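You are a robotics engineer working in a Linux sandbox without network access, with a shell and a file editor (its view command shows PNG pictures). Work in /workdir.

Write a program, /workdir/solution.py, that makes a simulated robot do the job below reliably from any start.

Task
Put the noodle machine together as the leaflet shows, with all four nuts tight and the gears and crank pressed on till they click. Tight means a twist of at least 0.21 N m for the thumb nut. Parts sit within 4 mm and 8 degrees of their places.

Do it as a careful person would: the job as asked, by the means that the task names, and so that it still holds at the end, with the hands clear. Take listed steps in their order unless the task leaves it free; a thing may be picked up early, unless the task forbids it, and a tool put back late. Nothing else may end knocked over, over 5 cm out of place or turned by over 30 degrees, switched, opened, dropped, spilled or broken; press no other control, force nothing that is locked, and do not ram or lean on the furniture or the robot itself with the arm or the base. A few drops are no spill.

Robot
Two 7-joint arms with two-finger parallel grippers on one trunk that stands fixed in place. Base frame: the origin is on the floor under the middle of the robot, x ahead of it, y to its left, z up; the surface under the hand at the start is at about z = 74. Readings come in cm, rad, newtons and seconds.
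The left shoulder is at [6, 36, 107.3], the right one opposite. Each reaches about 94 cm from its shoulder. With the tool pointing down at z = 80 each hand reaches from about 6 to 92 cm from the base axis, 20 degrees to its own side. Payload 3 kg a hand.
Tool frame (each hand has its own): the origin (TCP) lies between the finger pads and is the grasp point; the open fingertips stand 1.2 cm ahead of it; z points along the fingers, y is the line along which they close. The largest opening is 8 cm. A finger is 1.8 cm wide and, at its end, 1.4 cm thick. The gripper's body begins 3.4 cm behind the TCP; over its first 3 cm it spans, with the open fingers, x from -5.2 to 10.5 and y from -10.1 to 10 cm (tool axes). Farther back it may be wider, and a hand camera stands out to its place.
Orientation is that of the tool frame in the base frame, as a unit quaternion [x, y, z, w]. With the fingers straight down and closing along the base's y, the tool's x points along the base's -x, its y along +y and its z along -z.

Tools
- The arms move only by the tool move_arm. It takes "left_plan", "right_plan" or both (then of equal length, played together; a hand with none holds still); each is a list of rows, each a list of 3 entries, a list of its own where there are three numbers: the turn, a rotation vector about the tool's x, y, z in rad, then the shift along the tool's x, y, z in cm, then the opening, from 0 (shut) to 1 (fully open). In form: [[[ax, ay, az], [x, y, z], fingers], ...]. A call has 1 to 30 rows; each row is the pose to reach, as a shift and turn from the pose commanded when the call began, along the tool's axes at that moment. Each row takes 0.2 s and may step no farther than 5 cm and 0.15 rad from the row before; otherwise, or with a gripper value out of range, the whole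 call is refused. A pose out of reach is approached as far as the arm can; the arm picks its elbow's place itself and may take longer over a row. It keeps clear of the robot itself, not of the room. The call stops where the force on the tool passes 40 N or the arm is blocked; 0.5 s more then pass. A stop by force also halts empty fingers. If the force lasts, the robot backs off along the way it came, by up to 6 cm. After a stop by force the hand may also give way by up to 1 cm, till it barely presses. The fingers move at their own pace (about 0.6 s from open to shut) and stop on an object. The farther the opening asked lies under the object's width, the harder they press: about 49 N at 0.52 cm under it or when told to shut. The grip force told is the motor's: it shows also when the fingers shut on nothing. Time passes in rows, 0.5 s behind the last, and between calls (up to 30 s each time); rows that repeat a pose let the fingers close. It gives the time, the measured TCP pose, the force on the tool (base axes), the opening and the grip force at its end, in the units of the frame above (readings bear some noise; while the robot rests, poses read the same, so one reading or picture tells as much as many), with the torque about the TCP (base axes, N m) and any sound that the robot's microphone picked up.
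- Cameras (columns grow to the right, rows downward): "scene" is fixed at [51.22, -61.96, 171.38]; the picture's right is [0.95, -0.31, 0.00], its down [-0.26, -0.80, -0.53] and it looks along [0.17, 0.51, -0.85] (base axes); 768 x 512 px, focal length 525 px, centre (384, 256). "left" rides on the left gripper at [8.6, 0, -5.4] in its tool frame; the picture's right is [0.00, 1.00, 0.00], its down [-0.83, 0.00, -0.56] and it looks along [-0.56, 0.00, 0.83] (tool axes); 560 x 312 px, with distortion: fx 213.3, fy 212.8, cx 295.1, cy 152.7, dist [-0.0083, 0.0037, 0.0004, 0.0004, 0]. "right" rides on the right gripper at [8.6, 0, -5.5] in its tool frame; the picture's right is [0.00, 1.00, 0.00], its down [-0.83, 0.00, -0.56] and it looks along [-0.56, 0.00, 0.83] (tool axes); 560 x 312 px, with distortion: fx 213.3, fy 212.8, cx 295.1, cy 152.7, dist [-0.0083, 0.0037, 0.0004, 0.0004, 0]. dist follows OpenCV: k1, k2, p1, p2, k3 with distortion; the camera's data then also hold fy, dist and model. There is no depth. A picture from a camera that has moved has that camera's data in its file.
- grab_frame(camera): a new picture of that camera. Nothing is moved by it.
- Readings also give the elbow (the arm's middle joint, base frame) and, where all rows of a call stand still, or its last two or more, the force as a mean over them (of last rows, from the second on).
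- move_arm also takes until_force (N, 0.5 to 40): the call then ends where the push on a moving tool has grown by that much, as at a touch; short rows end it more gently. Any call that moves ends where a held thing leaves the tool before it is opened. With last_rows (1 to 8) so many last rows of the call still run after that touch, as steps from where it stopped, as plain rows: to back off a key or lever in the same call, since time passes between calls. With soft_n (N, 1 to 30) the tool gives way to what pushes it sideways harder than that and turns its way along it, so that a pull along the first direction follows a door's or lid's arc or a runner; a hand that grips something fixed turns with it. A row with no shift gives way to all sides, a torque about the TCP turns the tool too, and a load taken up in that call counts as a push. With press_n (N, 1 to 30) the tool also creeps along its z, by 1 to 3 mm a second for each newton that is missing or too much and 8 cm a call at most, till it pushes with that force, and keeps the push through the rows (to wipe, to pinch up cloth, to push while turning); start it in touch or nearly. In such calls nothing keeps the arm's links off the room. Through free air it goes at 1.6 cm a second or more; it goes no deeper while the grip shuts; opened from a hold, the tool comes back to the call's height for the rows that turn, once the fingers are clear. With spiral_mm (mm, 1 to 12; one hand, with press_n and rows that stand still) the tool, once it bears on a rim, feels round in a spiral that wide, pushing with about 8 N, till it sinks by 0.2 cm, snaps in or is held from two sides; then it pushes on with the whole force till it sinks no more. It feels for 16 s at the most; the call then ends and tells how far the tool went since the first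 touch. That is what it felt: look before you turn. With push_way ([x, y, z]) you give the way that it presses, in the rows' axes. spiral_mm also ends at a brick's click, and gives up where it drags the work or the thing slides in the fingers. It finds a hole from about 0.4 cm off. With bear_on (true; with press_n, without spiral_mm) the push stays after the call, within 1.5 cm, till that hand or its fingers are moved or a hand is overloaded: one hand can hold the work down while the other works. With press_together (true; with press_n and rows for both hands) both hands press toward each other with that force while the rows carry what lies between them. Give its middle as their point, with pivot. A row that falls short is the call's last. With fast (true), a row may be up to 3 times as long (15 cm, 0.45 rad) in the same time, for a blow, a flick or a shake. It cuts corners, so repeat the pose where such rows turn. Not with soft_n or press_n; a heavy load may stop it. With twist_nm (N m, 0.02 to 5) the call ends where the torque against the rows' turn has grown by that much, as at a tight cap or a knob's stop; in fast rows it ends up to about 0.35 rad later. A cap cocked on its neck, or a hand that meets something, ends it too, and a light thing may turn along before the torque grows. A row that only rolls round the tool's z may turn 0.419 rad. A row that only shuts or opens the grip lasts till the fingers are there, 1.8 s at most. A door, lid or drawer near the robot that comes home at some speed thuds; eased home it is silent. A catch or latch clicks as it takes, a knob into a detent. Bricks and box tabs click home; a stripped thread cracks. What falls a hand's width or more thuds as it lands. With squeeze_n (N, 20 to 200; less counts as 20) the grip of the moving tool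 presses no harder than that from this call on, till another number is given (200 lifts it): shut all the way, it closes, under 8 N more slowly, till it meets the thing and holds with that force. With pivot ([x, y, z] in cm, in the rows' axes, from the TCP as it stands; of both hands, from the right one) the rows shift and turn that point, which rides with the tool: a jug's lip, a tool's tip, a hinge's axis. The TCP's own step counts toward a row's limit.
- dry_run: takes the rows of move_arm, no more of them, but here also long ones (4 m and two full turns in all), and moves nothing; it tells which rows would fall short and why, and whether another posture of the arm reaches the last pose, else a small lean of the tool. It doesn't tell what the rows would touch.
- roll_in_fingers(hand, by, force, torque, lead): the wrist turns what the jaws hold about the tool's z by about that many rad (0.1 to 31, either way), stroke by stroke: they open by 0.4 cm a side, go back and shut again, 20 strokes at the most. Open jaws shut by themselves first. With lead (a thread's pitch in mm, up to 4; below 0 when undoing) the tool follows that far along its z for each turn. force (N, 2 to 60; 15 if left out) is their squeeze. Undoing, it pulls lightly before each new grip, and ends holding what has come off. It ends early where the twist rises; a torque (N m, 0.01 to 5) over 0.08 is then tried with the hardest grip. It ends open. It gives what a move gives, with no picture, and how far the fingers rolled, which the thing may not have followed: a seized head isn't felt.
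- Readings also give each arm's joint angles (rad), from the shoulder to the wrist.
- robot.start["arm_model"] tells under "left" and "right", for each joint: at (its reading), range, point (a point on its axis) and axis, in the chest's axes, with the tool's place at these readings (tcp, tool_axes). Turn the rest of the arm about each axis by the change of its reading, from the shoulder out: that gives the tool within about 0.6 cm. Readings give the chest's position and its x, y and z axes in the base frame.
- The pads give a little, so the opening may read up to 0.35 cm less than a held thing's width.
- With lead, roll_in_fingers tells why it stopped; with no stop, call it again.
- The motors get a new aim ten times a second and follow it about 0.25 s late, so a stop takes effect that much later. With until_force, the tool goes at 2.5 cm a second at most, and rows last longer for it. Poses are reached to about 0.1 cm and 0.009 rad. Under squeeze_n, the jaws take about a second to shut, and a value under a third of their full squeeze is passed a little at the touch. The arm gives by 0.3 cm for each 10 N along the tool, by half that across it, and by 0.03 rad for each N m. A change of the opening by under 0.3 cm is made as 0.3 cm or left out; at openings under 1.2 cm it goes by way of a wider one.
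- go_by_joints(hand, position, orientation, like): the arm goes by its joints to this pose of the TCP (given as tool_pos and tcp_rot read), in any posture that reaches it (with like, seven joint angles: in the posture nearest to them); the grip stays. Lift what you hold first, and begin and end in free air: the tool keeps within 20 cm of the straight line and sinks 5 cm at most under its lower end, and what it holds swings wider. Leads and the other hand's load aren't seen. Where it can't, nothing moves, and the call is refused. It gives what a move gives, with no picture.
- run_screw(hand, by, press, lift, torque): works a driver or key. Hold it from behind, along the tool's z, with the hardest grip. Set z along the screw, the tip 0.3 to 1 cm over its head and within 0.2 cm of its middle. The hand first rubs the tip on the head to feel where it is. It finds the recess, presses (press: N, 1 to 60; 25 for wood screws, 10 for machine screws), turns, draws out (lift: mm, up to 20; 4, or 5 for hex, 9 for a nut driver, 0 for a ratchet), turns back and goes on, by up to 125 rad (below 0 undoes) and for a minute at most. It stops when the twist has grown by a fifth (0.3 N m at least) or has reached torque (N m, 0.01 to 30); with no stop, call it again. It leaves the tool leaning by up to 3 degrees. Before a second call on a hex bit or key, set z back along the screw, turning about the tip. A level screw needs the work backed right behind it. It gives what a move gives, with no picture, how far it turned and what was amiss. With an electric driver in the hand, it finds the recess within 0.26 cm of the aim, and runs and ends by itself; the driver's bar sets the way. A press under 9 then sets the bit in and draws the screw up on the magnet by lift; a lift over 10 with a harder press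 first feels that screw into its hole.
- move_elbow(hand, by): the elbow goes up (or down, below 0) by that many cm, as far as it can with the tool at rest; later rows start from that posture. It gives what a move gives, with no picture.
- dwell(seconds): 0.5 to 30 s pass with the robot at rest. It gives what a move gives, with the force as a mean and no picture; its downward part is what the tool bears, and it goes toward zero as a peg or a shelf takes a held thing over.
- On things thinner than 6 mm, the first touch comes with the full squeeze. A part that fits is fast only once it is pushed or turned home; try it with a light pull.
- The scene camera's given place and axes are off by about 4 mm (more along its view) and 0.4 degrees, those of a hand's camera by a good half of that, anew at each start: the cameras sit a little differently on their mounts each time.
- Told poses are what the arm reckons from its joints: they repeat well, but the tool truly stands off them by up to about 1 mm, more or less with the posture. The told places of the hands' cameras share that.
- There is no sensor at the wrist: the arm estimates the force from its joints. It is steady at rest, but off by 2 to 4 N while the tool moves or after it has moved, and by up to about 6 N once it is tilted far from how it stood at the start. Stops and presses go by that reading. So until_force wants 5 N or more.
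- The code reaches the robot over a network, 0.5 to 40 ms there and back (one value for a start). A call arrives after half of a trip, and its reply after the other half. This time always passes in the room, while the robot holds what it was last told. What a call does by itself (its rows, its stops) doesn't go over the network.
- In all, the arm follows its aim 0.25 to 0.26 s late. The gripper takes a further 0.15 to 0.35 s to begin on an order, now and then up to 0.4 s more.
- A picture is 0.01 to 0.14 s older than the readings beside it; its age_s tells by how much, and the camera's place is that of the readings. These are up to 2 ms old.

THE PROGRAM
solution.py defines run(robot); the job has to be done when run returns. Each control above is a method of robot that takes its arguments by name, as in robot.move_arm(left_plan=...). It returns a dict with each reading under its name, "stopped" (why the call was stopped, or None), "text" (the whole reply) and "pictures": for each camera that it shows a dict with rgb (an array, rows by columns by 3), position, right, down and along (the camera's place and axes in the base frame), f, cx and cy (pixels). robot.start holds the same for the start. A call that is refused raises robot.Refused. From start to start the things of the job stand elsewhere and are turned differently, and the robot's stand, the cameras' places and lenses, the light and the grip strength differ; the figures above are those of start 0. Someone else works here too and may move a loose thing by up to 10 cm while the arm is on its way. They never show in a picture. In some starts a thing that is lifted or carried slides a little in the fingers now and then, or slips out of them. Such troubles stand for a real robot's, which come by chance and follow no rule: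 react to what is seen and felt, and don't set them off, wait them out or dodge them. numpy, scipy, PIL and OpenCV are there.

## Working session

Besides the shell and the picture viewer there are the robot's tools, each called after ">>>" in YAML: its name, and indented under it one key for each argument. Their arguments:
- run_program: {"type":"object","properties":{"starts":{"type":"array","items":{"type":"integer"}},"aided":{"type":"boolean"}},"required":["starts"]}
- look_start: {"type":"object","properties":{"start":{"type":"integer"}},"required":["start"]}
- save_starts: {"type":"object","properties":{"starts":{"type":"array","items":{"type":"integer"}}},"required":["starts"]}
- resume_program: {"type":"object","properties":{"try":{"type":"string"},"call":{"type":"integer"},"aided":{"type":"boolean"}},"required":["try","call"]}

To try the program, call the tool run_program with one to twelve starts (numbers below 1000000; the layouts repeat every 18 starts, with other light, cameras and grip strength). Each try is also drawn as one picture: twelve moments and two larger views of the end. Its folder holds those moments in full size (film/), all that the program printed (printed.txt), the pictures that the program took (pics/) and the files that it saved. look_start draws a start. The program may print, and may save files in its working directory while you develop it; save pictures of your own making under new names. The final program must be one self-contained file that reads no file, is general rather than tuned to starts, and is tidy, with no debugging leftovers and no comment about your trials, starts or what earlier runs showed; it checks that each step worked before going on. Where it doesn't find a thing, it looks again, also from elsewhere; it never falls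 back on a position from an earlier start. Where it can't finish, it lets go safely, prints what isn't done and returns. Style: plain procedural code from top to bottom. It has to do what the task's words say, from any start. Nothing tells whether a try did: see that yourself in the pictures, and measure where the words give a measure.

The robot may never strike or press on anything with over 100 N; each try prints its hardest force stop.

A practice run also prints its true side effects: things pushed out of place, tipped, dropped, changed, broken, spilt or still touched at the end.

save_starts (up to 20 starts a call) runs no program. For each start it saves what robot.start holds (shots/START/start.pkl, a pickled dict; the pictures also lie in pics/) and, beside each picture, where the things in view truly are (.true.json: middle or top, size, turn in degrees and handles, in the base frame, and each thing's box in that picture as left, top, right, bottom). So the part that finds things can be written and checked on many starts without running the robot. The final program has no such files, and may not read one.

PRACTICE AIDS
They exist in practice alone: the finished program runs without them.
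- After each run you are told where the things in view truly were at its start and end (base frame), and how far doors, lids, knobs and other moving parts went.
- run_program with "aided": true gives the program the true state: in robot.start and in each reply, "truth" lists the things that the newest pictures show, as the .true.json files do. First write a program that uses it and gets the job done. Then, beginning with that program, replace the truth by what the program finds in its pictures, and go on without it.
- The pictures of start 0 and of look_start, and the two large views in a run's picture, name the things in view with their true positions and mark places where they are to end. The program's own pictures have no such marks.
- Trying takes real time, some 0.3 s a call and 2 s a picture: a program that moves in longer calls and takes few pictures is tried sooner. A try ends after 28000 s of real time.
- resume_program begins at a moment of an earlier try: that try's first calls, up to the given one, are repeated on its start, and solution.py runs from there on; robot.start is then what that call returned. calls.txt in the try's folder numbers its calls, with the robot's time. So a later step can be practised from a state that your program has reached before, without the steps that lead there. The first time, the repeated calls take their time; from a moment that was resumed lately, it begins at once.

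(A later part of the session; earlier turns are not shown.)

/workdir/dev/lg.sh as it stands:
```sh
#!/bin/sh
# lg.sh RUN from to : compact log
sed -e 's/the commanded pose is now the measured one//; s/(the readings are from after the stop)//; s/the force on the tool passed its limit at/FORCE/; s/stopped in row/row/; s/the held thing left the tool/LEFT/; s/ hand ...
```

>>> run_program:
  starts: [57,64,66,70,59,63]
  aided: true

```text
start 57: the program ran to its end; ended at 2385 s after 902 calls; force stops 0; side effects: none; picture: runs/034_start57/film.png
truly, at the start (base frame, cm): grooved roller middle [58.5, 28.3, 76.6], turned -14.0 degrees; grooved roller middle [65.1, 26.6, 76.6], turned -14.0 degrees; smooth roller middle [71.7, 24.9, 77.0], turned -14.0 degrees; long drive roller middle [78.0, 22.2, 77.0], turned -14.0 degrees; short keeper middle [58.9, -17.1, 75.9], turned -85.0 degrees; short keeper middle [61.2, -30.1, 75.9], turned -71.0 degrees; long keeper middle [57.5, -22.5, 75.9], turned -84.0 degrees; long keeper middle [60.2, -36.7, 75.9], turned -108.0 degrees; top strap middle [88.4, 17.2, 75.6], turned -77.0 degrees; top strap middle [92.9, 18.3, 75.6], turned -77.0 degrees; feed chute middle [90.8, -21.6, 75.2], turned -79.0 degrees; thumb nut middle [65.5, -20.3, 74.8], turned -122.0 degrees; thumb nut middle [75.2, -25.1, 74.8], turned -60.0 degrees; thumb nut middle [69.6, -37.5, 74.8], turned -86.0 degrees; thumb nut middle [70.3, -43.2, 74.8], turned -69.0 degrees; small gear middle [81.1, -17.4, 75.1], turned -112.0 degrees
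truly, at the end (base frame, cm): grooved roller middle [62.9, -3.8, 81.5], turned -180.0 degrees; grooved roller middle [66.7, -4.1, 81.5], turned -180.0 degrees; smooth roller middle [71.2, -3.8, 81.5], turned 0.0 degrees; long drive roller middle [75.8, -4.9, 81.5], turned 0.0 degrees; short keeper middle [64.8, -10.5, 84.0], turned 90.0 degrees; short keeper middle [64.8, 4.5, 84.0], turned -91.0 degrees; long keeper middle [73.5, -10.5, 84.0], turned -90.0 degrees; long keeper middle [73.5, 4.5, 84.0], turned -90.0 degrees; top strap middle [69.6, -10.6, 86.3], turned 0.0 degrees; top strap middle [69.5, 4.4, 86.3], turned 0.0 degrees; feed chute middle [82.3, -3.1, 85.2], turned -90.0 degrees; thumb nut middle [60.3, -10.5, 88.1], turned -79.0 degrees; thumb nut middle [60.3, 4.5, 88.1], turned -45.0 degrees; thumb nut middle [78.9, 4.5, 88.1], turned -71.0 degrees; thumb nut middle [78.9, -10.5, 88.1], turned 171.0 degrees; small gear middle [63.0, -12.4, 81.5], turned -180.0 degrees
nut: dev drop
nut: dev drop
black gear: dev drop
not done: tighten a nut, tighten a nut, tighten a nut, tighten a nut

start 64: the program ran to its end; ended at 1382 s after 579 calls; force stops 0; side effects: none; picture: runs/034_start64/film.png
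truly, at the start (base frame, cm): grooved roller middle [58.5, 40.3, 76.6], turned -5.0 degrees; grooved roller middle [65.3, 39.7, 76.6], turned -5.0 degrees; smooth roller middle [72.1, 39.1, 77.0], turned -5.0 degrees; long drive roller middle [78.8, 37.4, 77.0], turned -5.0 degrees; short keeper middle [59.4, -6.5, 75.9], turned -98.0 degrees; short keeper middle [57.3, -20.8, 75.9], turned -106.0 degrees; long keeper middle [58.9, -12.8, 75.9], turned -101.0 degrees; long keeper middle [56.8, -27.4, 75.9], turned -86.0 degrees; top strap middle [89.7, 36.0, 75.6], turned -75.0 degrees; top strap middle [94.1, 37.2, 75.6], turned -75.0 degrees; feed chute middle [83.3, -22.5, 75.2], turned -86.0 degrees; thumb nut middle [69.0, -10.8, 74.8], turned -88.0 degrees; thumb nut middle [66.8, -19.6, 74.8], turned -74.0 degrees; thumb nut middle [64.5, -26.1, 74.8], turned -95.0 degrees; thumb nut middle [68.7, -33.8, 74.8], turned -97.0 degrees; small gear middle [79.7, -11.2, 75.1], turned -77.0 degrees
truly, at the end (base frame, cm): grooved roller middle [63.0, 6.2, 81.5], turned -180.0 degrees; grooved roller middle [66.7, 5.9, 81.5], turned -180.0 degrees; smooth roller middle [71.3, 6.2, 81.5], turned 180.0 degrees; long drive roller middle [75.8, 5.1, 81.5], turned 0.0 degrees; short keeper middle [64.8, -0.6, 84.0], turned 90.0 degrees; short keeper middle [64.8, 14.5, 84.0], turned -90.0 degrees; long keeper middle [73.6, 14.5, 84.0], turned -90.0 degrees; long keeper middle [73.5, -0.5, 84.0], turned -90.0 degrees; top strap middle [69.6, -0.6, 86.3], turned 0.0 degrees; top strap middle [69.7, 14.4, 86.3], turned 0.0 degrees; feed chute middle [82.2, 7.0, 85.2], turned -90.0 degrees; thumb nut middle [78.9, 14.5, 88.1], turned 137.0 degrees; thumb nut middle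 [60.3, 14.5, 88.1], turned -44.0 degrees; thumb nut middle [60.3, -0.5, 88.1], turned -80.0 degrees; thumb nut middle [78.9, -0.5, 88.1], turned -111.0 degrees; small gear middle [63.0, -2.4, 81.5], turned 0.0 degrees
short keeper: dev drop
short keeper: the fingers met something on their way in
red gear: dev drop
not done: tighten a nut, tighten a nut, tighten a nut, tighten a nut

start 66: the program ran to its end; ended at 2088 s after 782 calls; force stops 0; side effects: none; picture: runs/034_start66/film.png
truly, at the start (base frame, cm): grooved roller middle [58.2, 25.1, 76.6], turned -8.0 degrees; grooved roller middle [64.9, 24.1, 76.6], turned -8.0 degrees; smooth roller middle [71.7, 23.1, 77.0], turned -8.0 degrees; long drive roller middle [78.2, 21.1, 77.0], turned -8.0 degrees; short keeper middle [59.3, -20.2, 75.9], turned -79.0 degrees; short keeper middle [57.8, -29.6, 75.9], turned -74.0 degrees; long keeper middle [60.3, -24.9, 75.9], turned -84.0 degrees; long keeper middle [59.2, -36.7, 75.9], turned -56.0 degrees; top strap middle [89.2, 24.8, 75.6], turned -101.0 degrees; top strap middle [93.8, 23.9, 75.6], turned -101.0 degrees; feed chute middle [82.7, -27.6, 75.2], turned -88.0 degrees; thumb nut middle [68.1, -17.8, 74.8], turned -88.0 degrees; thumb nut middle [73.8, -19.3, 74.8], turned -88.0 degrees; thumb nut middle [66.0, -33.8, 74.8], turned -116.0 degrees; thumb nut middle [63.4, -42.6, 74.8], turned -95.0 degrees; small gear middle [80.2, -17.7, 75.1], turned -89.0 degrees
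truly, at the end (base frame, cm): grooved roller middle [66.7, -4.1, 81.5], turned -180.0 degrees; grooved roller middle [63.0, -3.8, 81.5], turned 180.0 degrees; smooth roller middle [71.2, -3.8, 81.5], turned 0.0 degrees; long drive roller middle [75.8, -4.9, 81.5], turned 0.0 degrees; short keeper middle [64.8, -10.6, 84.0], turned -90.0 degrees; short keeper middle [64.8, 4.5, 84.0], turned -90.0 degrees; long keeper middle [73.5, -10.5, 84.0], turned -90.0 degrees; long keeper middle [73.5, 4.4, 84.0], turned -90.0 degrees; top strap middle [69.6, -10.6, 86.3], turned 0.0 degrees; top strap middle [69.7, 4.4, 86.3], turned 0.0 degrees; feed chute middle [82.2, -3.0, 85.2], turned -90.0 degrees; thumb nut middle [60.3, -10.5, 88.1], turned -170.0 degrees; thumb nut middle [78.9, -10.5, 88.1], turned -119.0 degrees; thumb nut middle [60.3, 4.5, 88.1], turned -133.0 degrees; thumb nut middle [78.9, 4.5, 88.1], turned -79.0 degrees; small gear middle [63.0, -12.4, 81.5], turned 0.0 degrees
short keeper: the fingers did not close on it as they should
short keeper: stopped in row 12 (right hand): the held thing left the tool; the commanded 
short keeper: dev drop
not done: tighten a nut, tighten a nut, tighten a nut, tighten a nut

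start 70: the program ran to its end; ended at 1638 s after 655 calls; force stops 0; side effects: none; picture: runs/034_start70/film.png
truly, at the start (base frame, cm): grooved roller middle [57.4, 23.7, 76.6], turned 1.0 degrees; grooved roller middle [64.2, 23.9, 76.6], turned 1.0 degrees; smooth roller middle [71.0, 24.1, 77.0], turned 1.0 degrees; long drive roller middle [77.8, 23.1, 77.0], turned 1.0 degrees; short keeper middle [57.1, -17.8, 75.9], turned -98.0 degrees; short keeper middle [57.2, -29.1, 75.9], turned -90.0 degrees; long keeper middle [57.6, -23.0, 75.9], turned -82.0 degrees; long keeper middle [58.4, -35.5, 75.9], turned -105.0 degrees; top strap middle [86.9, 20.1, 75.6], turned -89.0 degrees; top strap middle [91.5, 20.2, 75.6], turned -89.0 degrees; feed chute middle [89.6, -29.4, 75.2], turned -98.0 degrees; thumb nut middle [67.6, -20.5, 74.8], turned -109.0 degrees; thumb nut middle [72.2, -28.5, 74.8], turned -96.0 degrees; thumb nut middle [66.6, -36.9, 74.8], turned -92.0 degrees; thumb nut middle [57.3, -43.2, 74.8], turned -67.0 degrees; small gear middle [80.4, -25.1, 75.1], turned -122.0 degrees
truly, at the end (base frame, cm): grooved roller middle [66.7, -3.8, 81.5], turned 180.0 degrees; grooved roller middle [63.0, -4.0, 81.5], turned 180.0 degrees; smooth roller middle [71.2, -3.8, 81.5], turned 0.0 degrees; long drive roller middle [75.8, -4.9, 81.5], turned 0.0 degrees; short keeper middle [64.8, -10.6, 84.0], turned 90.0 degrees; short keeper middle [64.9, 4.5, 84.0], turned -90.0 degrees; long keeper middle [73.5, 4.5, 84.0], turned -90.0 degrees; long keeper middle [73.5, -10.5, 84.0], turned 90.0 degrees; top strap middle [69.6, -10.6, 86.3], turned 0.0 degrees; top strap middle [69.7, 4.5, 86.3], turned -1.0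 degrees; feed chute middle [89.6, -29.4, 75.2], turned -98.0 degrees; thumb nut middle [78.9, 4.5, 88.1], turned -109.0 degrees; thumb nut middle [60.3, 4.5, 88.1], turned 44.0 degrees; thumb nut middle [78.9, -10.5, 88.1], turned -171.0 degrees; thumb nut middle [60.3, -10.5, 88.1], turned -173.0 degrees; small gear middle [87.5, -12.0, 75.1], turned 101.0 degrees
short keeper: dev drop
long keeper: dev drop
nut: dev drop
not done: fit a small gear, fit a crank, fit a chute, tighten a nut, tighten a nut, tighte

start 59: the program ran to its end; ended at 3021 s after 1114 calls; force stops 2, the hardest at 40 N; side effects: none; picture: runs/034_start59/film.png
truly, at the start (base frame, cm): grooved roller middle [59.0, 25.7, 76.6], turned 8.0 degrees; grooved roller middle [65.7, 26.6, 76.6], turned 8.0 degrees; smooth roller middle [72.4, 27.5, 77.0], turned 8.0 degrees; long drive roller middle [79.3, 27.4, 77.0], turned 8.0 degrees; short keeper middle [56.6, -18.8, 75.9], turned -87.0 degrees; short keeper middle [57.7, -29.6, 75.9], turned -84.0 degrees; long keeper middle [58.2, -24.0, 75.9], turned -87.0 degrees; long keeper middle [60.7, -35.4, 75.9], turned -116.0 degrees; top strap middle [88.3, 20.9, 75.6], turned -103.0 degrees; top strap middle [92.8, 19.9, 75.6], turned -103.0 degrees; feed chute middle [82.3, -31.8, 75.2], turned -95.0 degrees; thumb nut middle [64.1, -16.6, 74.8], turned -73.0 degrees; thumb nut middle [72.1, -25.7, 74.8], turned -101.0 degrees; thumb nut middle [67.2, -30.1, 74.8], turned -90.0 degrees; thumb nut middle [67.0, -41.9, 74.8], turned -101.0 degrees; small gear middle [74.6, -19.7, 75.1], turned -108.0 degrees
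truly, at the end (base frame, cm): grooved roller middle [66.7, -4.1, 81.5], turned -180.0 degrees; grooved roller middle [63.0, -3.8, 81.5], turned 0.0 degrees; smooth roller middle [71.2, -3.8, 81.5], turned 180.0 degrees; long drive roller middle [75.8, -4.9, 81.5], turned 0.0 degrees; short keeper middle [64.8, 4.5, 84.0], turned -90.0 degrees; short keeper middle [64.8, -10.5, 84.0], turned -90.0 degrees; long keeper middle [73.6, 4.5, 84.0], turned -90.0 degrees; long keeper middle [73.5, -10.5, 84.0], turned -90.0 degrees; top strap middle [69.7, -10.5, 86.3], turned 0.0 degrees; top strap middle [69.6, 4.4, 86.3], turned 0.0 degrees; feed chute middle [82.2, -3.0, 85.2], turned -90.0 degrees; thumb nut middle [60.3, -10.5, 88.1], turned -164.0 degrees; thumb nut middle [78.9, -10.5, 88.1], turned 74.0 degrees; thumb nut middle [60.3, 4.5, 88.1], turned -166.0 degrees; thumb nut middle [78.9, 4.5, 88.1], turned 116.0 degrees; small gear middle [66.7, -12.7, 81.5], turned 0.0 degrees
short keeper: dev drop
short keeper: dev drop
short keeper: stopped in row 20 (right hand): the held thing left the tool; the commanded 
not done: tighten a nut, tighten a nut, tighten a nut, tighten a nut

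start 63: the program ran to its end; ended at 2161 s after 798 calls; force stops 0; side effects: none; picture: runs/034_start63/film.png
truly, at the start (base frame, cm): grooved roller middle [58.5, 28.9, 76.6], turned 0.0 degrees; grooved roller middle [65.3, 28.8, 76.6], turned 0.0 degrees; smooth roller middle [72.1, 28.8, 77.0], turned 0.0 degrees; long drive roller middle [78.8, 27.6, 77.0], turned 0.0 degrees; short keeper middle [61.1, -18.9, 75.9], turned -60.0 degrees; short keeper middle [59.6, -33.0, 75.9], turned -99.0 degrees; long keeper middle [60.2, -25.0, 75.9], turned -95.0 degrees; long keeper middle [60.7, -37.9, 75.9], turned -85.0 degrees; top strap middle [87.1, 13.4, 75.6], turned -80.0 degrees; top strap middle [91.7, 14.2, 75.6], turned -80.0 degrees; feed chute middle [83.0, -30.2, 75.2], turned -107.0 degrees; thumb nut middle [68.1, -20.6, 74.8], turned -113.0 degrees; thumb nut middle [67.2, -25.8, 74.8], turned -88.0 degrees; thumb nut middle [71.1, -32.6, 74.8], turned -60.0 degrees; thumb nut middle [75.3, -46.1, 74.8], turned -78.0 degrees; small gear middle [77.5, -17.4, 75.1], turned -113.0 degrees
truly, at the end (base frame, cm): grooved roller middle [66.7, -4.0, 81.5], turned 180.0 degrees; grooved roller middle [63.0, -4.0, 81.5], turned 180.0 degrees; smooth roller middle [71.2, -3.9, 81.5], turned -180.0 degrees; long drive roller middle [75.8, -5.0, 81.5], turned 0.0 degrees; short keeper middle [64.8, 4.5, 84.0], turned -90.0 degrees; short keeper middle [64.8, -10.5, 84.0], turned -91.0 degrees; long keeper middle [73.5, -10.5, 84.0], turned 90.0 degrees; long keeper middle [73.5, 4.5, 84.0], turned -90.0 degrees; top strap middle [69.6, -10.5, 86.3], turned 0.0 degrees; top strap middle [69.5, 4.4, 86.3], turned 0.0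 degrees; feed chute middle [83.0, -30.2, 75.2], turned -107.0 degrees; thumb nut middle [78.9, 4.5, 88.1], turned -124.0 degrees; thumb nut middle [68.3, -15.4, 75.1], turned -112.0 degrees; thumb nut middle [71.3, -14.3, 74.8], turned -81.0 degrees; thumb nut middle [89.0, -52.2, 75.4], turned 155.0 degrees; small gear middle [77.5, -17.4, 75.1], turned -113.0 degrees
short keeper: dev drop
long keeper: dev drop
strap: it is not where it was
not done: fit a nut, fit a nut, fit a nut, fit a red gear, fit a black gear, fit a small g
```

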